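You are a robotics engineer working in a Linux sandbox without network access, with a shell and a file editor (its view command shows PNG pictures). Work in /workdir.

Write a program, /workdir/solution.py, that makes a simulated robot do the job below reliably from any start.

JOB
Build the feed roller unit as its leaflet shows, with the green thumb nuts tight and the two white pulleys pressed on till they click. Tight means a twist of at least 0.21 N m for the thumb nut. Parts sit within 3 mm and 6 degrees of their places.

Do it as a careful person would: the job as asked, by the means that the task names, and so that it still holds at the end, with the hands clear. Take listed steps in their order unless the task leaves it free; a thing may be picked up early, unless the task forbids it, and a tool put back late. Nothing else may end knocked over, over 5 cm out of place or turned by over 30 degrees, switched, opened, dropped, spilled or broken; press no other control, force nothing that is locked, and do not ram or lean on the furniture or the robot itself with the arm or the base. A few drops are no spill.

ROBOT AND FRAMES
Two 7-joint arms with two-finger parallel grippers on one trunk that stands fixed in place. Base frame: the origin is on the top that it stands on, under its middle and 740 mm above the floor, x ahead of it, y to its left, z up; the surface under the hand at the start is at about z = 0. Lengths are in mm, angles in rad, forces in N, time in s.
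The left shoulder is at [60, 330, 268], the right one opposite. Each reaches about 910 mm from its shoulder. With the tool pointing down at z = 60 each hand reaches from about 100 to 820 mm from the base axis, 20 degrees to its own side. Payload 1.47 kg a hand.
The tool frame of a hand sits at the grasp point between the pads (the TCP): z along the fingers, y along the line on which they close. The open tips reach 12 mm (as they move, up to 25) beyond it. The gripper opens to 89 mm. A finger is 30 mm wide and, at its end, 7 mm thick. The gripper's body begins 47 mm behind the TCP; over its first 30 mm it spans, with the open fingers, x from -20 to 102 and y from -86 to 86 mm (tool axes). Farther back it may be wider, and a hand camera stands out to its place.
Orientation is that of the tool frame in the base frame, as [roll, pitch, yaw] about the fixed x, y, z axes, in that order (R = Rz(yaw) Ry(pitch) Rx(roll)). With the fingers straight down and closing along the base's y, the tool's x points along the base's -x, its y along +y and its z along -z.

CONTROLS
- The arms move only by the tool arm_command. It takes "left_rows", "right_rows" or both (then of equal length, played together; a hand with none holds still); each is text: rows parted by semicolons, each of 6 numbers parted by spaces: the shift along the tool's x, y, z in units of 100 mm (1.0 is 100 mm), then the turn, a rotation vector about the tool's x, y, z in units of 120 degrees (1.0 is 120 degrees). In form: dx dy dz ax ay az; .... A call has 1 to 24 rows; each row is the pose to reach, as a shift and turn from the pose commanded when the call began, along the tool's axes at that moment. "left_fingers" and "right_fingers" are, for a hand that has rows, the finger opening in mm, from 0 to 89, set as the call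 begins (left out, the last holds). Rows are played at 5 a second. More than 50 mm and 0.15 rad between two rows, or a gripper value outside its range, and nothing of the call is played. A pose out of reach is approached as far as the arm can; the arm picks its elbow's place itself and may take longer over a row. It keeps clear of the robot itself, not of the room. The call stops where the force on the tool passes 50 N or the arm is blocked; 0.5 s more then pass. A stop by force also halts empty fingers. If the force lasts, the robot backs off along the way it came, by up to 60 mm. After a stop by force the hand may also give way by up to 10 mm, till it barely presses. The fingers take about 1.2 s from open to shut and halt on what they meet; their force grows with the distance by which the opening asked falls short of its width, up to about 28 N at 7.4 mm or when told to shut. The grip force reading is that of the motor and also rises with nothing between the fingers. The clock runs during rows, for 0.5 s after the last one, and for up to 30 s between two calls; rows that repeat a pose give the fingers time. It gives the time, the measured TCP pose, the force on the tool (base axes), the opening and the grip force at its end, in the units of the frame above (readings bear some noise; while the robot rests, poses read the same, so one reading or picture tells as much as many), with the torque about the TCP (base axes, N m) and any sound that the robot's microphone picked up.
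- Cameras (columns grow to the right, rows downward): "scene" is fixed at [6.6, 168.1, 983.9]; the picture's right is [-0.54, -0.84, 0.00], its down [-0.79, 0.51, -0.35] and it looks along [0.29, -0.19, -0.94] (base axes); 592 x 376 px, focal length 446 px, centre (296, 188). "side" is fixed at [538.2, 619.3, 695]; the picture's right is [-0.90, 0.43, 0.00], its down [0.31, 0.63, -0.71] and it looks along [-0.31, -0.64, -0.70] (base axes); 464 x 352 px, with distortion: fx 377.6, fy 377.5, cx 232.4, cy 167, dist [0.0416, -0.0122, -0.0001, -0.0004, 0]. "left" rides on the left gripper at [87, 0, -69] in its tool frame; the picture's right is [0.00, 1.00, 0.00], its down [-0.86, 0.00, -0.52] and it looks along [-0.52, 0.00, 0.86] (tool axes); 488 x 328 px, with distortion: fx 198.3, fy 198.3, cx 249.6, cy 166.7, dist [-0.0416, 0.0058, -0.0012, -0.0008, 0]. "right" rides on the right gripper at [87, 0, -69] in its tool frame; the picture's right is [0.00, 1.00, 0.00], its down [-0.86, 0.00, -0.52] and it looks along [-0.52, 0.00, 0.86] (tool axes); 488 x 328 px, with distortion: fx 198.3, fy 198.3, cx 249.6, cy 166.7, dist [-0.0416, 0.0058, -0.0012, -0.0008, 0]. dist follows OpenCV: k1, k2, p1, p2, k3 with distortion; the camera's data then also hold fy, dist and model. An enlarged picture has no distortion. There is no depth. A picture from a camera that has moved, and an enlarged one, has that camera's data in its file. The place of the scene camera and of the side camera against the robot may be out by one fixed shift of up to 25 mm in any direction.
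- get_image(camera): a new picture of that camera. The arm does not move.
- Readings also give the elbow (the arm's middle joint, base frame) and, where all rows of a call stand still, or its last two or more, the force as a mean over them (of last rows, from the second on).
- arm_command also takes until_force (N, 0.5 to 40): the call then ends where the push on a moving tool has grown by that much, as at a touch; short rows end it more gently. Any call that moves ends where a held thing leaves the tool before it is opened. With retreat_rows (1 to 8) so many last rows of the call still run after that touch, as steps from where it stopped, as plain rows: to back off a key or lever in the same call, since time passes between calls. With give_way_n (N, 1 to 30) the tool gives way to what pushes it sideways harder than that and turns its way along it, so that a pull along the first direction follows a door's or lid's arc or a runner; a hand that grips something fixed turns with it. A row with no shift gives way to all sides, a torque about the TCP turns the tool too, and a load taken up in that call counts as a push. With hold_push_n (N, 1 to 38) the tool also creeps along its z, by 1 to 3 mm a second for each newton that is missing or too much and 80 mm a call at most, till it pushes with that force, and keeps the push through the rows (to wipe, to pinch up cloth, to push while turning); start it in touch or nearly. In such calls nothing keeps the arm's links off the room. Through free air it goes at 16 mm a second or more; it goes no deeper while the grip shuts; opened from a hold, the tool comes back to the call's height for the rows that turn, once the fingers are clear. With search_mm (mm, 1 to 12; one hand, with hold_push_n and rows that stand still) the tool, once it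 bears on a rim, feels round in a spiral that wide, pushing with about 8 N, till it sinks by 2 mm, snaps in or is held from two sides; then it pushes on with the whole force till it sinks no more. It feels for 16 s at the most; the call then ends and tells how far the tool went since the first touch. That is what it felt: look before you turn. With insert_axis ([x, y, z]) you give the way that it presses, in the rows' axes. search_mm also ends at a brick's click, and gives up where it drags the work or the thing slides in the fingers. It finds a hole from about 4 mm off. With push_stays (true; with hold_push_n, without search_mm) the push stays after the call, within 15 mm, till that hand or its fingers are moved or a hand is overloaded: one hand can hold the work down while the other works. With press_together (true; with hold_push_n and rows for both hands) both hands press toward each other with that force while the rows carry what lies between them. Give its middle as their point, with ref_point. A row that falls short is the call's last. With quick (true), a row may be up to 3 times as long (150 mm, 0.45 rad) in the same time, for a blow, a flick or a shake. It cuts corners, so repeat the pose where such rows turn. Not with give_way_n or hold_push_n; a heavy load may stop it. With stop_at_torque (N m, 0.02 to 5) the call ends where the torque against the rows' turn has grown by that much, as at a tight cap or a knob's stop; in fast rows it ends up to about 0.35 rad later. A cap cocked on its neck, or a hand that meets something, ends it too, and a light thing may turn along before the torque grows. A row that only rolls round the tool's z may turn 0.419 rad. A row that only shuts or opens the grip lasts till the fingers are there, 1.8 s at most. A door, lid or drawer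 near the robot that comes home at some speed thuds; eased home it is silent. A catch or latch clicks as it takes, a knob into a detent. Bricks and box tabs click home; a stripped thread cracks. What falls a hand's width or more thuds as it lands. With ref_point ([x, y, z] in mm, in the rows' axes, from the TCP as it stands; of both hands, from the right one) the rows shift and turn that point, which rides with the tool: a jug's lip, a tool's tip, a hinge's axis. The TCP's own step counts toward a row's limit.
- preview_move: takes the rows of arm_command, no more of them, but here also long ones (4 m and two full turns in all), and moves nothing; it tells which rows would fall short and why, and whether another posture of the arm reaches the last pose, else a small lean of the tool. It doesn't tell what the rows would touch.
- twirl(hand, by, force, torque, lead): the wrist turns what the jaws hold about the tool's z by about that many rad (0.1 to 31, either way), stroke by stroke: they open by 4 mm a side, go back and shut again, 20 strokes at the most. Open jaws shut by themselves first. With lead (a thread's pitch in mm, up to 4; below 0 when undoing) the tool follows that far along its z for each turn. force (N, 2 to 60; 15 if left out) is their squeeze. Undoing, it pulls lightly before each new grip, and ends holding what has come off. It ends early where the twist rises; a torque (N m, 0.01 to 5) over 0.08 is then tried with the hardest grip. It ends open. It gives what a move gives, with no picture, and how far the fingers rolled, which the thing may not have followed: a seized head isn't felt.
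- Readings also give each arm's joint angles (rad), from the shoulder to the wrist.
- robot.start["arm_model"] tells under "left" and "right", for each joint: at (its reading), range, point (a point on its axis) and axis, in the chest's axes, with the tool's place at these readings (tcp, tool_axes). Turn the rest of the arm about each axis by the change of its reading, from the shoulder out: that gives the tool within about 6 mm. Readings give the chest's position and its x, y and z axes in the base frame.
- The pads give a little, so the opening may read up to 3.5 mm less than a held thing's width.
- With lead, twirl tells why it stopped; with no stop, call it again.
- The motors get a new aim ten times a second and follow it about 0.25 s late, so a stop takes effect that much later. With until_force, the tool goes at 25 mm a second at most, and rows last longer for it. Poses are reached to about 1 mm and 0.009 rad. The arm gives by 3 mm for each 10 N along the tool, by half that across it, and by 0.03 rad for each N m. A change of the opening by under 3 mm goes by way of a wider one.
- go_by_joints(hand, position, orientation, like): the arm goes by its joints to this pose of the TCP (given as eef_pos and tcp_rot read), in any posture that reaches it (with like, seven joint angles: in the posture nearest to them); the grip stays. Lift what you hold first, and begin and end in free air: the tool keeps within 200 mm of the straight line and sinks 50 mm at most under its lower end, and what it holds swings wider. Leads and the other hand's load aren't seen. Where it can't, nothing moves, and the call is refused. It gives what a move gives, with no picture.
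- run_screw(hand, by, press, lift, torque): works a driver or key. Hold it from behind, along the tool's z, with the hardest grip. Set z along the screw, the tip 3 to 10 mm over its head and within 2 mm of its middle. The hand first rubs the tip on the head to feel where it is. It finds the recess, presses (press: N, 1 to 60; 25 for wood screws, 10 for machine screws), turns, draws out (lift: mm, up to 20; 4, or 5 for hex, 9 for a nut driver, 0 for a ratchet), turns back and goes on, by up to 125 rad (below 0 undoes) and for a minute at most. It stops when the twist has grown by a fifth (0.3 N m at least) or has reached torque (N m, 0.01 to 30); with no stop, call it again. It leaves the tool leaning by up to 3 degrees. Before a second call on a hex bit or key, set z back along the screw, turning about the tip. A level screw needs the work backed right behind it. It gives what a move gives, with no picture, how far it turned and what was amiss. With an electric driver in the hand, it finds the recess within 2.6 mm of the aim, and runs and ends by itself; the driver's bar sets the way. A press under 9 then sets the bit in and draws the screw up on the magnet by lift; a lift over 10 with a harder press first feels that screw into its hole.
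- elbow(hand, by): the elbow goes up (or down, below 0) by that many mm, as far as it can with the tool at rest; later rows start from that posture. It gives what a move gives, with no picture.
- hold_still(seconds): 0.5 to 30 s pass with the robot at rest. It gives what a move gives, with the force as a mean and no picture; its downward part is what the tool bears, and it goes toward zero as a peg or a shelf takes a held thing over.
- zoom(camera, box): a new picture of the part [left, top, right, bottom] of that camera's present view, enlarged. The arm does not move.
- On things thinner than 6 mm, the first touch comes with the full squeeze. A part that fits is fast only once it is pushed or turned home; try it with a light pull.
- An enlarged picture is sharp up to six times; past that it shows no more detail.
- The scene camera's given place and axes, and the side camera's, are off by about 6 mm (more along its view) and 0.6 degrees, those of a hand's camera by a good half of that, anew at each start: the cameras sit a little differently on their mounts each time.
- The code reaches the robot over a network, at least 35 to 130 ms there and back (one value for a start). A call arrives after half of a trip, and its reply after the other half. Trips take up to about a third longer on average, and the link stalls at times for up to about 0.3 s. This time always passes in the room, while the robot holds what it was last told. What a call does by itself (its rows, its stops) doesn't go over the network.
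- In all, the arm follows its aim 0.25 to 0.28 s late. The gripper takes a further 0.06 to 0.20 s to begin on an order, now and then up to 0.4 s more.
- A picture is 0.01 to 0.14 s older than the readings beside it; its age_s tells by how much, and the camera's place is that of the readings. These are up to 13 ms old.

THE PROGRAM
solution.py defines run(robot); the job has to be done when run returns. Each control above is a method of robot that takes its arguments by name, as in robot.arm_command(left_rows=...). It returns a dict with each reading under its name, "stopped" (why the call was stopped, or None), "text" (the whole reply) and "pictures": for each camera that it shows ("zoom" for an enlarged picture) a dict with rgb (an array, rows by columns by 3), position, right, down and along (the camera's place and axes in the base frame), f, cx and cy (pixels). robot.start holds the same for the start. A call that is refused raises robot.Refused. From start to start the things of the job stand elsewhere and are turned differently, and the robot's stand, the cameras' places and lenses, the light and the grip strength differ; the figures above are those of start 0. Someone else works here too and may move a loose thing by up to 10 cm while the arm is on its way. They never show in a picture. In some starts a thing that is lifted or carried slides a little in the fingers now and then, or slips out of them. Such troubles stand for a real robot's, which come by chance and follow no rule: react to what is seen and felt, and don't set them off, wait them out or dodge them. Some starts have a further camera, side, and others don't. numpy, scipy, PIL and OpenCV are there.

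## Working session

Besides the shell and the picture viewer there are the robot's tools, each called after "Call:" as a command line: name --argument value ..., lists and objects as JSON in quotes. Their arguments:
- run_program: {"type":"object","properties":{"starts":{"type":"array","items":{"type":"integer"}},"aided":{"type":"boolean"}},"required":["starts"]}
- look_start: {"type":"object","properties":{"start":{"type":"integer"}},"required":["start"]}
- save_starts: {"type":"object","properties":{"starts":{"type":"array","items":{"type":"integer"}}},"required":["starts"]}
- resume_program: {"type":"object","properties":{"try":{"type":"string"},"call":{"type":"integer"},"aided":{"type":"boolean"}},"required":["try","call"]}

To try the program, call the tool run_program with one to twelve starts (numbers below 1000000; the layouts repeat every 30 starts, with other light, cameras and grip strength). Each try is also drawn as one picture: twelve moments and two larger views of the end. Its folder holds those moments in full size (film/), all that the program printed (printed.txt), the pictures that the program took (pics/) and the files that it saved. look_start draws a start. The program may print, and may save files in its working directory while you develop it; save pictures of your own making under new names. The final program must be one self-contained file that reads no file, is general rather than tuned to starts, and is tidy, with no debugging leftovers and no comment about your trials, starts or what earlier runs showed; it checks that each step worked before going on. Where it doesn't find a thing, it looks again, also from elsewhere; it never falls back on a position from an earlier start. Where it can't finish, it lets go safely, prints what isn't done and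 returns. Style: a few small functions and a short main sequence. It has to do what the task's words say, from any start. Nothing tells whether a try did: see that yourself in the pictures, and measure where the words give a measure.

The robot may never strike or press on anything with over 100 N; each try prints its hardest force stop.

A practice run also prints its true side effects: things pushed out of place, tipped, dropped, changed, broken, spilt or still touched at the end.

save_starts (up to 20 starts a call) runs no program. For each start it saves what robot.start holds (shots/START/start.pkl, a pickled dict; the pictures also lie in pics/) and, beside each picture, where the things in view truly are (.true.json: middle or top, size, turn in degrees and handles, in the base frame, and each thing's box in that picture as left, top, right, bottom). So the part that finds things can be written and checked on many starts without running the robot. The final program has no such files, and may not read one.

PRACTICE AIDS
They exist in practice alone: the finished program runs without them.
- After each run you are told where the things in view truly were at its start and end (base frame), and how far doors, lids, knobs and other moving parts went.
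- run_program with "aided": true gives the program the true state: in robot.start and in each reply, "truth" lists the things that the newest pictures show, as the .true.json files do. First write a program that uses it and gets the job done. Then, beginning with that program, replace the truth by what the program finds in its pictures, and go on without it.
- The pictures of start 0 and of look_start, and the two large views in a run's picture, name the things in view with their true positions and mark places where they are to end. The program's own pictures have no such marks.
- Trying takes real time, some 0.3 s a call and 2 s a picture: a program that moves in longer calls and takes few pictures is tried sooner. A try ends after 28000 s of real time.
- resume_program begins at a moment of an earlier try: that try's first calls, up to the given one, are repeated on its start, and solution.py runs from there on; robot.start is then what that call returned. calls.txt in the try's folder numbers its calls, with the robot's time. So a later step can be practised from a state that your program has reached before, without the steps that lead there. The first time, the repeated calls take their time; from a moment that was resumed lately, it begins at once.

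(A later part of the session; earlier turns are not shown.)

```bash
cd /workdir; cat src/40_arm* src/45_grasp*
```

```text
# --------------------------------------------------------------------- arm

class Trouble(Exception):
    """A step went wrong in a way that calls for another look and another try."""


class Slip(Trouble):
    """The load has left the fingers."""


class Stuck(Exception):
    """A step cannot be finished."""


def tip_reach(width):
    """How far the finger tips stand beyond the TCP at that opening."""
    return np.sqrt(56.3 ** 2 - ((width - 17) / 2) ** 2) - 31.0


@lru_cache(maxsize=None)
def gripper(width, spacing=7):
    """Points on the gripper's and wrist's surface, in the tool frame."""
    tip, w = tip_reach(width), width / 2
    boxes = [((-15, w, tip - 42), (15, w + 7, tip), 1), ((-9, w + 7, tip - 47), (9, w + 13, tip - 11), 1),
             ((-16, w + 7, -47), (16, w + 24, tip - 43), 1), ((-16, w + 24, -60), (16, w + 38, tip - 53), 1),
             ((-16, w + 38, -85), (16, w / 1.5 + 57, -38), 1), ((-20, 0, -120), (32, 52, -47), 1),
             ((-57, 0, -118), (-33, 22, -82), 1), ((32, 0, -120), (80, 17, -88), 1),
             ((70, 0, -97), (108, 17, -66), 1), ((-42, 0, -310), (42, 48, -120), 3)]
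    points = []
    for low, high, coarse in boxes:
        inside = grid(*(np.linspace(a, b, int((b - a) / spacing / coarse) + 2) for a, b in zip(low, high)))
        points.append(inside[((inside == low) & [True, False, True] | (inside == high)).any(1)
                             | (inside[:, 1] == w)])
    return np.vstack([np.vstack(points), np.vstack(points) * (1, -1, 1)])


Load = namedtuple("Load", "shape held")


class Arm:
    """One arm with its gripper and camera, and the load that it holds."""

    def __init__(self, robot, side):
        self.robot, self.side, self.load, self.signs = robot, side, None, ""
        self.sign = 1 if side == "left" else -1
        self.shoulder = np.array([60.0, 330.0 * self.sign, 268.0])
        self.other_shoulder = np.array([95.0, -330.0 * self.sign, 262.0])
        self.note(robot.start)
        self.lens = robot.start["pictures"][side]
        self.mount = self.pose.inverse() @ camera_pose(self.lens)
        self.error, self.grey, self.base = np.zeros(6), np.ones(3), None

    def note(self, reply, aim=None):
        """Takes in a reply's readings; the aim stands unless the tool was held back from it."""
        names = ("eef_pos", "tcp_rot", "force", "wrist_torque", "grip_width")
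        place, angles, self.force, self.torque, self.width = (np.array(reply[f"{self.side}_{n}"]) for n in names)
        self.pose = Pose(place, Rotation.from_euler("xyz", angles).as_matrix())
        slack = 2.5 if "out of reach" in reply.get("text", "") else 7
        self.arrived = aim is not None and not reply["stopped"] and np.linalg.norm(aim.p - place) < slack
        self.aim = aim if self.arrived else self.pose
        self.signs += f"{reply.get('heard')} {reply.get('stopped')} "
        if self.load and (self.width < 0.62 * self.load.shape.width or "left the tool" in self.signs):
            lost, self.load = self.load.shape, None
            raise Slip(f"the {lost.name} slipped out of the fingers")
        return reply

    def hull(self, spacing):
        """Points on the hand, with its fingers open and shut, and on its load."""
        load = [self.load.held.carry(self.load.shape.corners)] if self.load else []
        return np.vstack([gripper(89, spacing), gripper(17, spacing), *load])

    def command(self, poses, fingers=None, **options):
        rows = [np.r_[step.p / 100, turn_between(np.eye(3), step.R) / (120 * DEG)]
                for step in (self.aim.inverse() @ pose for pose in poses)]
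        options[self.side + "_rows"] = "; ".join(" ".join(f"{value:.5f}" for value in row) for row in rows)
        if fingers is not None:
            options[self.side + "_fingers"] = float(fingers)
        return self.note(self.robot.arm_command(**options), poses[-1])

    def move(self, target, step=30.0, **options):
        """Goes straight to the target; tells whether it got there."""
        while True:
            shift, turn = target.p - self.aim.p, turn_between(self.aim.R, target.R)
            count = int(max(np.linalg.norm(shift) / step, np.linalg.norm(turn) / 0.13)) + 1
            self.command([Pose(self.aim.p + shift * k / count, spin(turn * k / count) @ self.aim.R)
                          for k in range(1, min(count, 24) + 1)], **options)
            if count <= 24 or not self.arrived:
                return self.arrived

    def shift(self, by, step=30.0, **options):
        return self.move(self.aim.moved(by), step, **options)

    def grip(self, width):
        return self.command([self.aim], fingers=width)

    def twirl(self, **options):
        return self.note(self.robot.twirl(hand=self.side, **options))

    def posture(self, pose):
        """Joint angles for the pose with the elbow up and the arm in one plane."""
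        wrist = pose.p - WRIST * pose.axis - self.shoulder
        azimuth, out = bearing(wrist), np.hypot(*wrist[:2]) - 76
        bend = np.arccos(np.clip((out ** 2 + wrist[2] ** 2 - 297.7 ** 2 - 351.2 ** 2) / (2 * 297.7 * 351.2), -0.92, 1))
        lift = np.arctan2(out, wrist[2]) - np.arctan2(351.2 * np.sin(bend), 297.7 + 351.2 * np.cos(bend)) - 0.178
        fold = bend + 0.401
        nod = np.pi - lift - fold - np.arcsin(pose.axis @ heading(azimuth))
        roll = wrap(bearing(pose.R[:, 1]) + np.pi / 2 - azimuth)
        return np.array([-self.sign * azimuth, lift, 0, fold, 0, nod, self.sign * roll])

    def strain(self, pose):
        """How awkward the pose is for the arm; infinite if it is out of reach."""
        wrist = pose.p - WRIST * pose.axis - self.shoulder
        out = np.hypot(*wrist[:2])
        span = np.hypot(out - 76, wrist[2])
        first, *_, nod, roll = self.posture(pose)
        if out < 130 or not 150 < span < 632 or abs(roll) > 2.85 or abs(first) > 2.6 or not -1.0 < nod < 2.6:
            return np.inf
        cost = max(0, 260 - out) / 50 + max(0, span - 570) / 40 + max(0, abs(roll) - 2.0)
        if apart(pose.p, self.other_shoulder) < 350:
            hand = pose.carry(gripper(40, 15)) - self.other_shoulder
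            if np.linalg.norm(hand, axis=1).min() < 100:
                return np.inf
            cost += np.clip(125 - apart(hand, 0).min(), 0, 50) / 8
        return cost

    def swing(self, target):
        """Goes to the target by the joints, with the tool hanging nearly straight; tells whether it could."""
        if tilt_of(-self.aim.axis) > 0.45:
            self.move(more_upright(self.aim, 0.4))
        goal = more_upright(target, 0.4) if tilt_of(-target.axis) > 0.45 else target
        angles = Rotation.from_matrix(goal.R).as_euler("xyz")
        try:
            self.note(self.robot.go_by_joints(hand=self.side, position=goal.p.tolist(), orientation=angles.tolist(),
                                              like=self.posture(goal).tolist()), goal)
        except self.robot.Refused:
            return False
        return self.arrived and (goal is target or self.move(target))

    def look(self, point, size):
        """An enlarged picture, about size mm high at the point."""
        x, y, depth = (self.pose @ self.mount).inverse().carry(point)
        half = np.clip(size / depth * self.lens["f"] / 2, 27, 164) * np.array([488 / 328, 1])
        bent = 1 + self.lens["dist"][0] * (x * x + y * y) / depth ** 2
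        middle = np.array([self.lens["cx"], self.lens["cy"]]) + self.lens["f"] * bent * np.array([x, y]) / depth
        middle = middle.clip(half, np.array([488, 328]) - half)
        box = np.r_[middle - half, middle + half].round().astype(int).tolist()
        return View(self.robot.zoom(camera=self.side, box=box)["pictures"]["zoom"], depth, self.error, self.grey)

    def sights(self, eye, point):
        """Tool poses that put the camera at eye with the point in clear view, each with a cost."""
        options = []
        for yaw, pitch in product(range(0, 360, 15), range(-24, 40, 12)):
            R = pointing_down(yaw * DEG, pitch * DEG)
            x, y, z = unit(point - eye) @ R
            offside = np.hypot(np.arctan2(-x, z) / DEG - 17, np.arcsin(y) / DEG / 2) / 8
            pose = Pose(eye - R @ self.mount.p, R)
            if offside < 2 and self.strain(pose) < np.inf:
                turn = np.linalg.norm(turn_between(self.aim.R, R))
                options.append((offside ** 2 + abs(pitch) / 30 + 0.4 * turn + self.strain(pose), pose))
        return options


# ----------------------------------------------------------- planning grips

SHOULDERS = [(60.0, 330.0, 0.0), (60.0, -330.0, 0.0)]
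MAST = [Block((0, 0), (0, 0), 52, radius=54), Block((15, 0), (40, 35), 102), Block((0, 0), (0, 0), 2000, radius=30)]
COLUMNS = [Block(foot, (0, 0), top, radius=radius) for foot in SHOULDERS for top, radius in ((97, 83), (300, 72))]
SPARE = 8

Grip = namedtuple("Grip", "cost arm tool held pitch")


def placed(points, poses):
    return np.array([pose.carry(points) for pose in poses])


def crowding(clouds, blocks):
    """For each cloud of points, a cost for its nearness to things; infinite if they may touch."""
    clouds = clouds.astype(np.float32)
    middle, lowest = clouds.mean((0, 1)), clouds[..., 2].min(0)
    reach = apart(clouds, middle).max(0) + 20
    gaps = [2 * clouds[..., 2].min(1)]
    for block in blocks:
        near = (reach > block.offsets(middle)[0]) & (lowest < block.top + 300 * block.slope + 10)
        if near.any():
            gaps.append(block.gap(clouds[:, near]).min(1))
    gaps = np.array(gaps)
    return np.where(gaps < 1.5, np.inf, 10 / gaps.clip(1.5, 20) - 0.5).sum(0)


@lru_cache(maxsize=None)
def holds(shape, pitch):
    """The part's orientation in the shut fingers, pitched by so many degrees, its possible places and their costs."""
    R, tip, (low, high) = spin(Y * pitch * DEG) @ FLIP, tip_reach(shape.width), shape.waist
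    flat = isinstance(shape, Plate)
    anchors = grid(spread(36, 9) if flat else spread(24, 2) if pitch else [0], [0], tip - np.arange(-12, 24))
    places = anchors - R @ Z * (high - min((high - low) / 2, 12))
    contact = places[:, None] + np.outer(np.arange(low + 0.25, high, 0.5), R @ Z)
    along, down = contact[..., 0] - flat * anchors[:, :1], contact[..., 2]
    inside = (np.minimum(15 - np.abs(along), tip - down) / 4).clip(0, 1) * (down > tip - 40) + 1e-9
    enough = 20 if shape.long else min(10, 0.6 * (high - low))
    off_middle = np.abs(np.average(contact[..., 0], 1, inside))
    under_foot = ((places[:, None] - grid([-15, 15], [0], [tip])) @ R)[..., 2].max(1) - shape.length / 2
    drop = (under_foot + 2).clip(0) * (abs(pitch) < 75)
    costs = 8 / np.minimum(inside.sum(1) / 2, enough) + (tip - anchors[:, 2]) / 50 + off_middle / 20 + (drop / 3) ** 2
    possible = (inside.sum(1) > 6) & (places[:, 2] + (shape.corners @ R[2]).min() > -42)
    return R, places[possible], costs[possible]


def grips(part, arms, blocks, pitches):
    """Ways for the arms to take hold of the part where it rests, the best first."""
    shape, hand, options = part.shape, gripper(part.shape.width + SPARE), []
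    tips = grid([-15, -5, 5, 15], np.outer([-1, 1], (shape.width + SPARE) / 2 + np.array([0, 7])).ravel(),
                [tip_reach(shape.width)])
    for end, roll, pitch in product([np.eye(3), FLIP][:1 + shape.reversible], shape.rolls, pitches):
        held, places, costs = holds(shape, pitch)
        R = part.pose.R @ end @ spin(Z * roll) @ held.T
        if R[2, 2] > -0.4 or abs(R[2, 1]) > 0.55 or not len(places):
            continue
        costs = costs + crowding(part.pose.p + (tips - places[:, None]) @ R.T, blocks)
        place = places[costs.argmin()]
        tool = Pose(part.pose.p - R @ place, R)
        cost = costs.min() + 3 * R[2, 1] ** 2 + 2 * (1 + R[2, 2]) + crowding(placed(hand, [tool]), blocks)[0] / 2
        options += [Grip(cost + arm.strain(tool), arm, tool, Pose(place, held), pitch) for arm in arms]
    return sorted((grip for grip in options if grip.cost < np.inf), key=lambda grip: grip.cost)


def release(shape, tool, blocks, most_drop):
    """The best pose, at the tool pose or straight over it, in which to open the fingers, with its cost."""
    drops, hand = np.r_[0:4, 4:most_drop + 1:3], tool.carry(gripper(shape.width + SPARE))
    costs = crowding(hand + Z * drops[:, None, None], blocks) / 2 + drops / 4
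    return costs.min() + 2 * (1 + tool.R[2, 2]), tool.moved(Z * drops[costs.argmin()])


def alike(shape, seat):
    """The poses, turned about the vertical, in which the part fills the same seat."""
    return [Pose(seat.p, spin(Z * roll) @ seat.R) for roll in shape.rolls]


def deliveries(shape, held, seats, blocks, most_drop):
    """Tool poses from which the held part can be let go at one of the seats or a little over it, each with a cost."""
    tools = [seat @ held.inverse() for seat in seats]
    return [release(shape, tool, blocks, most_drop) for tool in tools if tool.R[2, 2] < -0.3]


def easiest(arm, options):
    """Of tool poses with costs, unlike ones that the arm can take, with what they cost it, the best first."""
    kept = []
    for cost, tool in sorted(((cost + arm.strain(tool), tool) for cost, tool in options), key=lambda option: option[0]):
        if cost < np.inf and all(np.linalg.norm(turn_between(other.R, tool.R)) + apart(other.p, tool.p) / 60 > 0.6
                                 for _, other in kept):
            kept.append((cost, tool))
    return kept
```

```bash
cd /workdir; cat src/50_bench*
```

```text
# ------------------------------------------------------------------- bench

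SURVEY = [(400, 850), (130, 760), (400, 600), (60, 520), (400, 350), (190, 330), (400, 110), (110, 130)]
PARKING = [(110.0, 810.0, 400.0), (130.0, 680.0, 400.0), (350.0, 600.0, 420.0)]
KIT_REACH, BENCH_BACK = 385, -75
TALL_THINGS = Block((300, 0), (300, 1000), 200)


def without(fits, fit):
    return [other for other in fits if other is not fit]


def size_of(shape):
    """How much of the scene a close picture of the part should take in."""
    return 130 if shape is TOP else max(60, shape.length)


def seat_on(base, step, x):
    """Where a part belongs on a base plate with that pose."""
    return Pose(base.carry(np.array([x, 0, BASE.length / 2 + step.middle])), base.R)


class Bench:
    """The arms, what is known to stand around them, and safe ways of moving and looking."""

    def __init__(self, robot):
        self.arms, self.active = [Arm(robot, "left"), Arm(robot, "right")], None
        self.base, self.tiles, self.fixtures = None, [], [TALL_THINGS]
        self.loose, self.done, self.hints, self.refuted = [], [], [], []

    def fitted(self):
        return [Fit(step.shape, seat_on(self.base, step, x), 1.0) for step, x in self.done]

    def things(self, but=None):
        """All that stands on the bench, as blocks."""
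        blocks = [fit.shape.block(fit.pose) for fit in without(self.loose + self.fitted() + self.hints, but)]
        if self.base is not None:
            blocks += [Block(self.base.carry(X * x), (0, 0), STUD_TOP, radius=4) for x in ON_STUDS]
            blocks.append(BASE.block(self.base))
        return self.fixtures + blocks

    def blocks(self, but=None):
        return self.things(but) + MAST + COLUMNS

    def safe_height(self, arm, target):
        """The height of the TCP at which the hand and its load clear everything on the way."""
        ends = [more_upright(pose, 0.4).p - arm.shoulder for pose in (arm.aim, target)]
        way = [arm.shoulder * LEVEL + radius * heading(azimuth) for radius, azimuth in
               np.linspace(*[(np.hypot(*end[:2]), bearing(end)) for end in ends], 12)]
        way += [arm.aim.p * LEVEL, target.p * LEVEL]
        points = np.vstack([arm.hull(60) @ more_upright(pose, lean).R.T for pose in (arm.aim, target) for lean in (0, 2)])
        points = np.vstack([points @ spin(Z * k * np.pi / 5) for k in range(10)]) + np.array(way)[:, None]
        height = 100 - points[..., 2].min()
        for beside, over in (block.offsets(points) for block in self.things()):
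            height = max(height, 50 - over[beside < 45].min(initial=np.inf))
        return height

    def perches(self, arm, pose, height):
        """Poses at that height with a straight, free way to the pose: first the one right over it."""
        top, options = pose.moved(Z * max(height - pose.p[2], 0)), []
        yield top
        for reach, k in product((60, 130) if height > pose.p[2] + 10 else (), range(8)):
            perch = top.moved(reach * heading(k * np.pi / 4))
            way = placed(arm.hull(15), [pose.moved((perch.p - pose.p) * share) for share in (1, 0.8, 0.6, 0.4, 0.2)])
            room = min(apart(perch.p, place) for place in (*SHOULDERS, 0 * X))
            near = crowding(way, self.things() + MAST) + np.minimum(crowding(way, COLUMNS), 10)
            options.append((near.mean() + reach / 100 + 400 / room, perch))
        yield from (perch for _, perch in easiest(arm, options)[:5])

    def rise(self, arm, height):
        return arm.aim.p[2] > height - 5 or any(map(arm.move, self.perches(arm, arm.aim, height)))

    def travel(self, arm, target):
        """Rises, swings over and comes down to the target; tells whether the arm got there."""
        if self.active not in (None, arm):
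            self.park(self.active)
        self.active = arm
        height = self.safe_height(arm, target)
        return (self.rise(arm, height) and any(map(arm.swing, self.perches(arm, target, height)))
                and (height <= target.p[2] or arm.move(target, 20)))

    def park(self, arm):
        """Takes the arm out to its own side."""
        self.rise(arm, 330)
        places = (np.array([x, y * arm.sign, z]) for x, y, z in PARKING)
        if not any(arm.swing(Pose(place, pointing_down(1.4 * arm.sign))) for place in places):
            raise Trouble(f"the {arm.side} arm cannot get out of the way")
        self.active = None

    def ready_arms(self):
        return [arm for arm in self.arms if arm.base is not None]

    def handiest(self, place):
        """The arm that looks best at that place."""
        def cost(arm):
            away = apart(place, arm.shoulder)
            return max(300 - away, 0, 3 * (away - 520)) + away / 10 - 60 * (arm is self.active)

        return min(self.ready_arms(), key=cost)

    def clear_sights(self, arm, eye, point):
        options = arm.sights(eye, point)
        if not options:
            return []
        near = crowding(placed(arm.hull(20), [pose for _, pose in options]), self.blocks())
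        return [option for option, cost in zip(options, near) if cost < 0.5]

    def observe(self, arm, point, offset, size):
        """A picture of the point from about that offset, or from the nearest place that the arm can take."""
        for k in range(6):
            eye = point + offset + Z * 15 * k
            out = (eye - arm.shoulder) * LEVEL
            eye += unit(out) * np.clip(450 - np.linalg.norm(out), -45 * k, 45 * k)
            for _, pose in sorted(self.clear_sights(arm, eye, point), key=lambda option: option[0])[:2]:
                if self.travel(arm, pose):
                    return [arm.look(point, size)]
        return []

    def overlook(self, arm, place, offset=0.0):
        """A survey picture of the bench round that place."""
        out = (place - arm.shoulder) * LEVEL
        away = np.linalg.norm(out)
        return self.observe(arm, place, offset + Z * 500 + unit(out) * (np.clip(away, 330, 560) - away), 380)

    def calibrate(self, arm):
        """Views the base plate in as many different ways as the arm allows, and fits the camera to them."""
        middle = self.base.p
        eyes = [middle + Z * 280 + 140 * heading(k * np.pi / 4) for k in range(8)] + [middle + Z * 290]
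        poses = [pose for eye in eyes for _, pose in self.clear_sights(arm, eye, middle) if arm.strain(pose) < 1.5]
        if len(poses) < 20:
            return
        traits = np.array([np.r_[pose.R[:, 0], 2 * pose.axis, 3 * unit((pose @ arm.mount).inverse().carry(middle))]
                           for pose in poses])
        novelty, chosen = np.linalg.norm(traits - traits.mean(0), axis=1), []
        for _ in range(9):
            chosen.append(poses[novelty.argmax()])
            likeness = np.linalg.norm(traits - traits[novelty.argmax()], axis=1)
            novelty = np.minimum(novelty + 9 * (len(chosen) == 1), likeness)
        chosen.sort(key=lambda pose: arm.posture(pose)[6])
        views = [arm.look(middle, 190) for pose in chosen if self.travel(arm, pose)]
        if len(views) > 5:
            error, fit = calibrate(views, self.base)
            if fit.score > 0.45:
                arm.error, arm.base, self.base = error, fit.pose, fit.pose

    def survey_spots(self):
        return [(arm, np.array([x, y * arm.sign, 0.0])) for arm in self.arms for x, y in SURVEY]

    def survey(self, offset):
        """Maps the bench, calibrates the cameras and takes stock of the parts."""
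        tiles = {}
        for arm in self.arms:
            tiles[arm] = sum((self.overlook(arm, spot, offset) for owner, spot in self.survey_spots() if owner is arm), [])
            arm.grey = bench_colour(tiles[arm])
            for view in tiles[arm]:
                view.grey = arm.grey
        views = self.tiles = sum(tiles.values(), [])
        self.base = best(plates(views, BASE)).pose
        if self.base is None:
            raise Trouble("the base plate is not to be seen")
        boards = leaflets(views)
        self.fixtures = boards + [Block(self.base.p + 60 * X, (130, 330), 142)]
        for arm in self.arms[::-1]:
            self.calibrate(arm)
            for view in tiles[arm]:
                view.correct(arm.error)
        if not self.ready_arms():
            raise Trouble("the base plate cannot be measured")
        pads = [pad.pose for pad in plates(views, PAD, self.base.p)[:2]]
        racks = [rack.pose for rack in plates(views, RACK, self.base.p) if rack.score > 0.55]
        self.fixtures = [*boards, *map(PAD.block, pads), *map(RACK.block, racks),
                         *(Block(rack.p, (31, 31), 55, bearing(rack.R[:, 0])) for rack in racks)]
        self.follow(self.corner_hints(pads))
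        hints = distinct([hint for view in views for hint in self.hints_in(view)])
        self.follow([hint for hint in hints if abs(hint.pose.p[1] - self.base.p[1]) < KIT_REACH] + self.plate_hints(views))

    def take_stock(self):
        """Surveys the bench, from other places too if need be."""
        for offset in (0 * X, 110 * Y, -110 * X):
            try:
                for arm in self.arms:
                    self.park(arm)
                self.survey(offset)
                return self.search(None)
            except Trouble as trouble:
                print(trouble)
        raise Stuck("the bench could not be surveyed")

    def track(self, arm, views):
        """Follows the base plate, should these views show that it has shifted; gives how far."""
        for reach, turns in ((20, spread(0.2, 0.02)), (110, spread(0.8, 0.02))):
            poses = [Pose(arm.base.p, spin(Z * turn) @ arm.base.R) for turn in turns]
            rough = scan(views, BASE, poses, grid(spread(reach, 0.8), spread(reach, 0.8), [0.0]))[0].pose
            fit = refine(views, BASE, rough, (2, 2, 0, 0, 0, 0.02))
            shift = apart(fit.pose.carry(BASE.corners), arm.base.carry(BASE.corners)).max()
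            if fit.score > 0.35:
                change = fit.pose @ arm.base.inverse()
                for each in self.ready_arms() if shift > 1.0 else ():
                    self.base = each.base = change @ each.base
                return shift
        return 0.0

    def inspect(self, arm, step, x):
        """Measures the base plate anew and looks for the part on or over its seat."""
        shape, wide, close = step.shape, [], []
        for along in (0, 70, -50):
            seat = seat_on(arm.base, step, x)
            for side in (1, -1):
                offset = seat.R @ (along * np.sign(x or side), side * 110, 290 - seat.p[2] / 2)
                for view in self.observe(arm, seat.p, offset, size_of(shape) + 25):
                    close.append(view)
                    wide.append(arm.look(arm.base.p, 200))
            if len(close) > 1 and self.track(arm, wide) > 12:
                wide, close = [], []
            if len(close) > 1:
                shifts = grid(spread(1.6, 0.8), spread(1.6, 0.8), np.arange(-4, step.mouth - step.middle + shape.length, 0.7))
                rough = scan(close, shape, [seat_on(arm.base, step, x)], shifts)[0].pose
                fit = refine(close, shape, rough, (1, 1, 2, 0.01, 0.01, 0.005))
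                if fit.score > 0.42:
                    return fit
        return None

    # ------------------------------------------------------- keeping stock

    def corner_hints(self, pads):
        """The long parts stand in corners of the pads, the shafts on the side of the base plate."""
        hints = []
        for pad, x, y in product(pads, (-90, 90), (-56, 56)):
            corner = pad.carry(np.array([x, y, PAD.length / 2]))
            shape = SHAFT if abs(corner[1] - self.base.p[1]) < abs(pad.p[1] - self.base.p[1]) else PILLAR
            hints.append(Fit(shape, Pose(corner + Z * shape.length / 2, np.eye(3)), corner[0] / 1000))
        return hints

    def missing(self):
        return KIT - Counter(fit.shape for fit in self.loose + self.fitted())

    def hints_in(self, view):
        """What a survey picture shows of the missing turned parts."""
        shapes = [shape for shape in self.missing() if shape is not TOP]
        solids = [block for block in self.blocks() if block.radius or block.slope or block.top > 30]
        hints = sightings(view, shapes, solids) + rods(view, [shape for shape in shapes if shape.long], solids)
        return [hint for hint in hints if hint.score > 0.15 and hint.pose.p[0] > BENCH_BACK]

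    def plate_hints(self, views):
        return plates(views, TOP, self.base.p) if views and TOP in self.missing() else []

    def known(self, fit):
        """Whether that place has been accounted for."""
        others = self.loose + self.fitted() + [other for other in self.refuted if other.shape is fit.shape]
        return any(apart(fit.pose.p, other.pose.p) < 9 for other in others if (other.shape is TOP) == (fit.shape is TOP))

    def follow(self, hints):
        """Looks closely at the likeliest hints till nothing is missing or none is left."""
        hints = sorted(hints, key=lambda hint: -hint.score)
        while True:
            hints = [hint for hint in hints if not self.known(hint)]
            self.hints = [hint for shape, count in self.missing().items()
                          for hint in [hint for hint in hints if hint.shape is shape][:count]]
            if not self.hints:
                return
            here = self.active.aim.p if self.active else self.base.p
            hint = min(self.hints, key=lambda hint: (self.handiest(hint.pose.p) is not self.active, apart(hint.pose.p, here)))
            part = self.examine(hint)
            if part and not self.known(part):
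                self.loose.append(part)
                if part.shape is SHAFT and tilt_of(part.pose.axis) < 0.1:
                    self.fixtures.append(Block(part.pose.p, (0, 0), 25, radius=12))
            else:
                self.refuted.append(hint)
            hints = without(hints, hint)

    def examine(self, hint):
        """The missing part that close views show at a hint, if any."""
        place, views = hint.pose.p, []
        arm = self.handiest(place)
        out = unit((place - arm.shoulder) * LEVEL)
        shapes = [shape for shape in self.missing() if shape is not TOP and shape.long == hint.shape.long]
        size = 170 if hint.shape is TOP else max(80, hint.shape.length * (0.9 + 0.3 * np.hypot(*hint.pose.axis[:2])))
        for way, enough in ((np.cross(Z, out), 0.62), (out, 0.5)):
            for side in (1, -1):
                views += self.observe(arm, place, Z * (265 - place[2] / 2) + 75 * side * way, size)
            if len(views) < 2:
                continue
            if hint.shape is TOP:
                part = best(identify_plate(views, TOP, hint.pose))
            else:
                part = best(fit for shape in shapes for toppled in {False, way is out}
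                            for fit in identify(views, shape, hint.pose, toppled))
            if part.score > enough:
                return part
        return None

    def search(self, last_seen):
        """Looks for missing parts: where one was last seen, at what has changed since the survey, then from other sides."""
        self.refuted = []
        self.follow([last_seen] if last_seen else [])
        place = (last_seen.pose if last_seen else self.base).p
        spots = sorted(self.survey_spots(), key=lambda spot: apart(spot[1], place))
        for offset, spared in ((0, 0), (110, KIT_REACH), (-110, KIT_REACH)):
            faint, views, self.refuted = [], [], []
            for arm, spot in spots:
                if self.missing() and apart(spot, self.base.p) < 700:
                    for view in self.overlook(arm, spot, offset * Y):
                        views.append(view)
                        self.follow(self.plate_hints(views))
                        view.forget(self.tiles, Block(self.base.p * Y, (700, spared), 0))
                        faint = distinct(faint + self.hints_in(view))
                        self.follow([hint for hint in faint if hint.score > 0.3])
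            self.follow(faint[:12])
```

```bash
cd /workdir; cat src/60_work* src/70_main*
```

```text
# ---------------------------------------------------------------- handling

PROBES = np.vstack([circle(radius, 0, count)[:, :3] for radius, count in ((0, 2), (1.2, 5), (0, 1), (2.4, 9))])

# A part is stood up by stages: the tilt at which it is put down, and the pitches of the grips that get it there.
STAGES = [(0, range(0, 61, 10)), (90, range(75, 151, 15)), (180, (150, 165, 180))]


class Fitter:
    """Takes parts from the bench and fits them to the unit."""

    def __init__(self, bench):
        self.bench, self.failed, self.origin = bench, [], None

    def doubt(self, grip):
        """How much the grips that have failed speak against this one."""
        return sum(1 + 2 * np.exp(-np.sum((tool.axis - grip.tool.axis) ** 2) / 0.06)
                   + 3 * np.exp(-np.sum(turn_between(tool.R, grip.tool.R) ** 2) / 0.25)
                   for arm, tool in self.failed if arm is grip.arm and apart(tool.p, grip.tool.p) < 40)

    def grips(self, part, pitches):
        """The ways to take the part that are still worth a try, the best first."""
        options = grips(part, self.bench.ready_arms(), self.bench.blocks(part), pitches)
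        options = [grip._replace(cost=grip.cost + doubt + 0.5 * (grip.arm is not self.bench.active))
                   for grip in options for doubt in [self.doubt(grip)] if doubt < 5.5]
        return sorted(options, key=lambda grip: grip.cost)

    def direct_grip(self, part, step, x, pitches):
        """The best grip with which the part can go straight to its seat, if there is one."""
        shape, options, found = part.shape, [], {}
        rise = part.pose.axis[2]
        if (abs(rise) if shape.reversible else rise) < 0.995 and not (shape.long or shape is TOP):
            return None
        for grip in self.grips(part, pitches):
            key = (grip.arm, *grip.held.p, grip.pitch)
            if key not in found and len(found) < 12:
                seats = alike(shape, seat_on(grip.arm.base, step, x))
                found[key] = easiest(grip.arm, deliveries(shape, grip.held, seats, self.bench.blocks(part), 60))
                options += [grip._replace(cost=grip.cost + cost) for cost, _ in found[key][:1]]
        return min(options, key=lambda grip: grip.cost, default=None)

    def free_spots(self, part):
        """Level, roomy places on the bench within easy reach, the best first."""
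        spots = self.bench.base.p * Y + grid(np.arange(140.0, 480, 20), np.arange(-320.0, 321, 20), [0.0])
        level, room = np.zeros(len(spots)), np.full(len(spots), 70.0)
        for block in self.bench.blocks(part):
            beside = block.offsets(spots)[0]
            if block.top < PAD.length + 1:
                inner = block._replace(half=np.subtract(block.half, 30)).offsets(spots)[0] <= 0
                level, beside = np.where(inner, block.top, level), np.where(inner, 70, 2 * beside)
            room = np.minimum(room, beside - min(block.top + 100 * block.slope, 150) / 4)
        reach = np.min([np.abs(apart(spots, arm.shoulder) - 400) for arm in self.bench.ready_arms()], axis=0)
        cost = (70 - room) / 10 + reach / 150 + apart(spots, self.bench.base.p) / 400
        fits = [Fit(part.shape, Pose(spot + Z * z, np.eye(3)), -c) for spot, z, c, r in zip(spots, level, cost, room) if r > 25]
        return [fit.pose.p for fit in distinct(fits, 70)]

    def neighbours(self, part, within):
        """The other small loose parts that come so near to the part, the nearest first."""
        gaps = [(part.shape.block(part.pose).offsets(other.pose.p)[0] - other.shape.width / 2, other)
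                for other in without(self.bench.loose, part) if other.shape not in (TOP, SHAFT)]
        return [other for gap, other in sorted(gaps, key=lambda pair: pair[0]) if gap < within]

    def make_way(self, parts):
        """Moves one of the parts, or else one that is in their way, to where it is easy to take."""
        movable = [part for part in parts if part.shape is not TOP]
        if not any(map(self.restage, movable + [other for part in parts for other in self.neighbours(part, 40)])):
            self.bench.loose = [part for part in self.bench.loose if part.shape is not parts[0].shape]
            self.failed = []
            raise Trouble(f"there is no way to take the {parts[0].shape.name}")

    def berths(self, part, tilt):
        """Poses at that tilt on the free spots, each with a cost that includes taking the part up again."""
        shape, berths = part.shape, []
        for rank, spot in enumerate(self.free_spots(part)[:5]):
            for azimuth in np.arange(0, 360, 20) * DEG:
                R = leaning(azimuth, tilt * DEG)
                seat = Pose(spot + Z * shape.depth(R), R)
                if azimuth == 0 or tilt == 90:
                    onward = grips(Fit(shape, seat, 1.0), self.bench.ready_arms(), self.bench.blocks(part),
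                                   {tilt / 1.5, -tilt / 1.5})
                berths += [(rank / 2 + grip.cost, seat) for grip in onward[:1]]
        return berths

    def restagings(self, part, tilt, pitches):
        """Ways to put the part down at that tilt: the cost, the grip and the part's new pose."""
        kinds, options, blocks = {}, [], self.bench.blocks(part)
        for grip in self.grips(part, {sign * pitch for pitch in pitches for sign in (-1, 1)}):
            kinds.setdefault((grip.arm, *grip.held.p, grip.pitch), grip)
        for (onward, berth), grip in product(self.berths(part, tilt) if kinds else (), list(kinds.values())[:9]):
            seat = berth @ Pose(0 * X, spin(Z * np.pi * (grip.pitch > 0)))
            if grip.arm.strain(seat @ grip.held.inverse()) < np.inf:
                ways = easiest(grip.arm, deliveries(part.shape, grip.held, [seat], blocks, 13))
                options += [(grip.cost + cost + onward, grip, seat) for cost, _ in ways]
        return options

    def restage(self, part):
        """Stands the part on a free spot, or brings it a stage nearer to that; tells whether there was a way."""
        for tilt, pitches in STAGES[1:2] if part.shape is SHAFT else STAGES:
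            options = self.restagings(part, tilt, pitches)
            if options:
                _, grip, seat = min(options, key=lambda option: option[0])
                self.take(part, grip)
                if not self.set_down(grip.arm, [seat]):
                    raise Trouble(f"the {part.shape.name} cannot be put down as planned")
                self.bench.search(self.origin)
                return True
        return False

    def clasp(self, part, grip):
        """Looks at the part once more from just above, and shuts the fingers on it."""
        arm, shape, tool = grip.arm, part.shape, grip.tool
        up = unit(Z - tool.R[2, 1] * tool.R[:, 1])
        self.failed.append((arm, tool))
        arm.signs = ""
        if not self.bench.travel(arm, tool.moved(up * (85 if shape is SHAFT else 50))):
            raise Trouble(f"the {arm.side} arm cannot get over the {shape.name}")
        arm.grip(shape.width + SPARE)
        view = arm.look(part.pose.p, size_of(shape))
        seen = scan([view], shape, [part.pose], grid(spread(4, 0.5), spread(4, 0.5), [0.0]))[0].pose
        seen = refine([view], shape, seen, (2, 2, 0, 0, 0, 0))
        self.bench.loose, self.origin = without(self.bench.loose, part), part
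        if seen.score < 0.35:
            raise Trouble(f"the {shape.name} is not where it was")
        tool = tool.moved(seen.pose.p - part.pose.p)
        if arm.move(tool.moved(up * 20), 12, until_force=6):
            arm.move(tool, 5, until_force=6)
        if np.linalg.norm(arm.pose.p - tool.p) > 3.5:
            raise Trouble(f"the fingers cannot get down to the {shape.name}")
        held = Pose(arm.pose.inverse().carry(tool.carry(grip.held.p)) * (1, 0, 1), grip.held.R)
        arm.grip(0)
        if not shape.width - 4.5 < arm.width < shape.width + 2.5:
            raise Trouble(f"the {shape.name} is not in the fingers")
        arm.load = Load(shape, held)
        self.failed.pop()

    def take(self, part, grip):
        self.clasp(part, grip)
        grip.arm.shift(Z * 25, 8)

    def in_hand(self, arm):
        """Measures where the load now sits in the fingers: it may have shifted across them or slid along them."""
        shape, pose, axes = arm.load.shape, arm.pose @ arm.load.held, arm.pose.R
        view = arm.look(pose.p, size_of(shape) + 10)
        fit = refine([view], shape, pose, (2, 0.5, 0, 0.003, 0.02, 0.003), axes)
        if fit.score < 0.5 or np.linalg.norm(fit.pose.p - pose.p) > 2.5:
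            pivot = Pose(arm.pose.carry(Z * 20), axes)
            turned = [pivot @ Pose(0 * X, spin(Y * turn)) @ pivot.inverse() @ pose for turn in spread(0.5, 0.04)]
            slid = best(refine([view], shape, rough.pose, (*give, 0.003, 0.04, 0.003), axes)
                        for way, give in ((0, (2, 0.5, 0)), (2, (0.1, 0.5, 2)))
                        for rough in scan([view], shape, turned, np.outer(spread(10, 0.5), axes[:, way]))[:4])
            fit = slid if slid.score > fit.score + 0.08 else fit
        if fit.score > 0.4:
            arm.load = Load(shape, arm.pose.inverse() @ fit.pose)

    def bring(self, arm, seats, over, most_drop):
        """Carries the load to so far over one of the like seats; gives the tool pose that seats it, if it got there."""
        (shape, held), place = arm.load, seats[0].p
        for _, tool in easiest(arm, deliveries(shape, held, seats, self.bench.blocks(), most_drop))[:5]:
            if self.bench.travel(arm, tool.moved(Z * (place[2] + over - (tool @ held).p[2]))):
                self.in_hand(arm)
                return Pose(place, (tool @ held).R) @ arm.load.held.inverse()
        return None

    def enter(self, arm, tool, mouth):
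        """Lowers the load into a mouth that lies so far over the tool pose, probing all round; tells whether it is in."""
        level, depth = tool.p[2] + mouth, 3.2 if arm.load.shape is NUT else 5.5
        for offset in PROBES:
            touch = Pose(tool.p * LEVEL + offset + Z * level, tool.R)
            if not arm.move(touch.moved(Z * 8), 20, until_force=8):
                break
            arm.move(touch.moved(-Z * (depth + 3.5)), 3, until_force=5, give_way_n=1.5)
            if arm.pose.p[2] < level - depth:
                return True
            level = arm.pose.p[2]
        return False

    def slide(self, arm, height):
        """Guides the load down its shaft or hole till the tool is at that height or it goes no farther."""
        for _ in range(4):
            before = arm.pose.p[2]
            if before < height + 2.5:
                return
            arm.shift(Z * (height - 1 - arm.aim.p[2]), 4, until_force=7, give_way_n=1.5)

    def tighten(self, arm, lowest):
        """Runs the nut down till the twist rises; the tool keeps level with it."""
        arm.load = None
        for _ in range(6):
            if arm.twirl(by=31, force=15, torque=0.28, lead=1.25)["stopped"] or arm.pose.p[2] < lowest - 3:
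                return
            if arm.pose.p[2] > lowest + 4:
                arm.shift(Z * (lowest + 3 - arm.aim.p[2]))

    def let_go(self, arm):
        arm.load = None
        if arm.width < 60:
            arm.grip(arm.width + SPARE + 1)
        arm.shift(Z * 30, 10)

    def drive_home(self, arm, step, x):
        """Screws, presses or slides the engaged load to its seat and lets go."""
        seated = arm.pose.moved(Z * (seat_on(arm.base, step, x).p - (arm.pose @ arm.load.held).p))
        if step.shape is NUT:
            self.tighten(arm, seated.p[2])
        elif step.shape is PULLEY:
            arm.shift(Z * (seated.p[2] - 12 - arm.aim.p[2]), 2, until_force=30)
        else:
            self.slide(arm, release(step.shape, seated, self.bench.blocks(), 60)[1].p[2])
        self.let_go(arm)

    def choose(self, step, x):
        """The part and the grip for a step; None if something had to be moved first."""
        shape, options = step.shape, []
        for _ in range(2):
            parts = [part for part in self.bench.loose if part.shape is shape]
            if parts:
                break
            self.bench.search(None)
        parts = [part for part in self.bench.loose if part.shape is shape]
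        if not parts:
            raise Stuck(f"no {shape.name} is to be found")
        for pitches in ([0], range(-60, 61, 15))[:1 + (shape.long or shape is TOP)]:
            options = options or [(grip.cost - part.pose.p[2] / 10, part, grip) for part in parts
                                  for grip in [self.direct_grip(part, step, x, pitches)] if grip]
        if not options or shape is TOP and self.neighbours(parts[0], 2):
            return self.make_way(sorted(parts, key=lambda part: -part.pose.axis[2]))
        return min(options, key=lambda option: option[0])[1:]

    def engage(self, arm, step, x):
        """Brings the load to its place and starts it there."""
        foot = step.middle - step.shape.length / 2
        for _ in range(4):
            tool = self.bring(arm, alike(step.shape, seat_on(arm.base, step, x)), UNIT_TOP + 20 - foot, 60)
            if tool is None:
                raise Trouble(f"the {arm.side} arm cannot bring the {step.shape.name} to its place")
            if self.enter(arm, tool, step.mouth - foot):
                return
            self.bench.inspect(arm, step, x)
        raise Trouble(f"the {step.shape.name} does not go in")

    def redo(self, part, step, x):
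        """Takes hold of a part that is on the unit but not home, by the nearer arm, and drives it on."""
        options = self.grips(part, [0])
        if options:
            grip = min(options, key=lambda grip: apart(grip.arm.shoulder, part.pose.p) / 50 + grip.cost)
            try:
                self.clasp(part, grip)
                self.drive_home(grip.arm, step, x)
            except Trouble as trouble:
                print(trouble)
                self.let_go(grip.arm)

    def secure(self, step, x):
        """Sees that the part is on the unit, and works on it till it is home and fast."""
        for _ in range(5):
            arm = self.bench.active
            part = self.bench.inspect(arm, step, x)
            if not part:
                raise Trouble(f"the {step.shape.name} is not on the unit")
            if FAST.get(step.shape, "") in arm.signs and part.pose.p[2] < seat_on(arm.base, step, x).p[2] + 2.5:
                return
            self.redo(part, step, x)
        raise Stuck(f"the {step.shape.name} does not go home")

    def fit(self, step, x):
        """One try at taking a part to its seat; tells whether it is home."""
        choice = self.choose(step, x)
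        if not choice:
            return False
        self.take(*choice)
        arm = choice[1].arm
        try:
            self.engage(arm, step, x)
            self.drive_home(arm, step, x)
        except Slip as slip:
            print(slip)
            self.let_go(arm)
        self.secure(step, x)
        return True

    def set_down(self, arm, seats):
        """Puts the load on the bench, or a standing shaft into its socket; tells whether the arm got there."""
        shape, tool = arm.load.shape, self.bring(arm, seats, 35, 13)
        if tool is None:
            return False
        if shape is SHAFT and seats[0].axis[2] > 0.99:
            self.enter(arm, tool, 15)
        self.origin = Fit(shape, tool @ arm.load.held, 1.0)
        arm.move(release(shape, tool, self.bench.blocks(), 13)[1].moved(-2 * Z), 3, until_force=3)
        self.let_go(arm)
        return True

    def put_back(self, arm):
        """Sets the load down where it came from, else on a free spot, else right under the hand."""
        shape, pose, _ = self.origin
        spots = [spot + Z * shape.depth(pose.R) for spot in self.free_spots(self.origin)[:3]]
        if not any(self.set_down(arm, seats) for seats in [[pose]] + [alike(shape, Pose(spot, pose.R)) for spot in spots]):
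            arm.shift(-Z * arm.aim.p[2], 5, until_force=3)
            self.let_go(arm)

    def free_hand(self):
        arm = self.bench.active
        if arm and arm.load:
            self.put_back(arm)
        elif arm and arm.pose.p[2] < 200:
            self.let_go(arm)

    def install(self, step, x):
        """Tries till the part is home; after any trouble it frees the hand and looks for what has gone astray."""
        astray, self.failed = False, []
        for _ in range(16):
            try:
                if astray:
                    self.free_hand()
                    self.bench.search(self.origin)
                if self.fit(step, x):
                    return self.bench.done.append((step, x))
                astray = False
            except Trouble as trouble:
                print(trouble)
                astray = True
        raise Stuck(f"the {step.shape.name} could not be fitted")

    def withdraw(self):
        """Lets go of any load on the bench and takes the hands clear."""
        with suppress(Trouble):
            self.free_hand()
        with suppress(Trouble):
            self.bench.park(self.bench.active or self.bench.arms[0])


def run(robot):
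    bench = Bench(robot)
    fitter = Fitter(bench)
    try:
        bench.take_stock()
        for step, x in ORDER:
            fitter.install(step, x)
    except Stuck as reason:
        print(f"Given up: {reason}. Not fitted:", ", ".join(step.shape.name for step, _ in ORDER[len(bench.done):]))
    fitter.withdraw()
```

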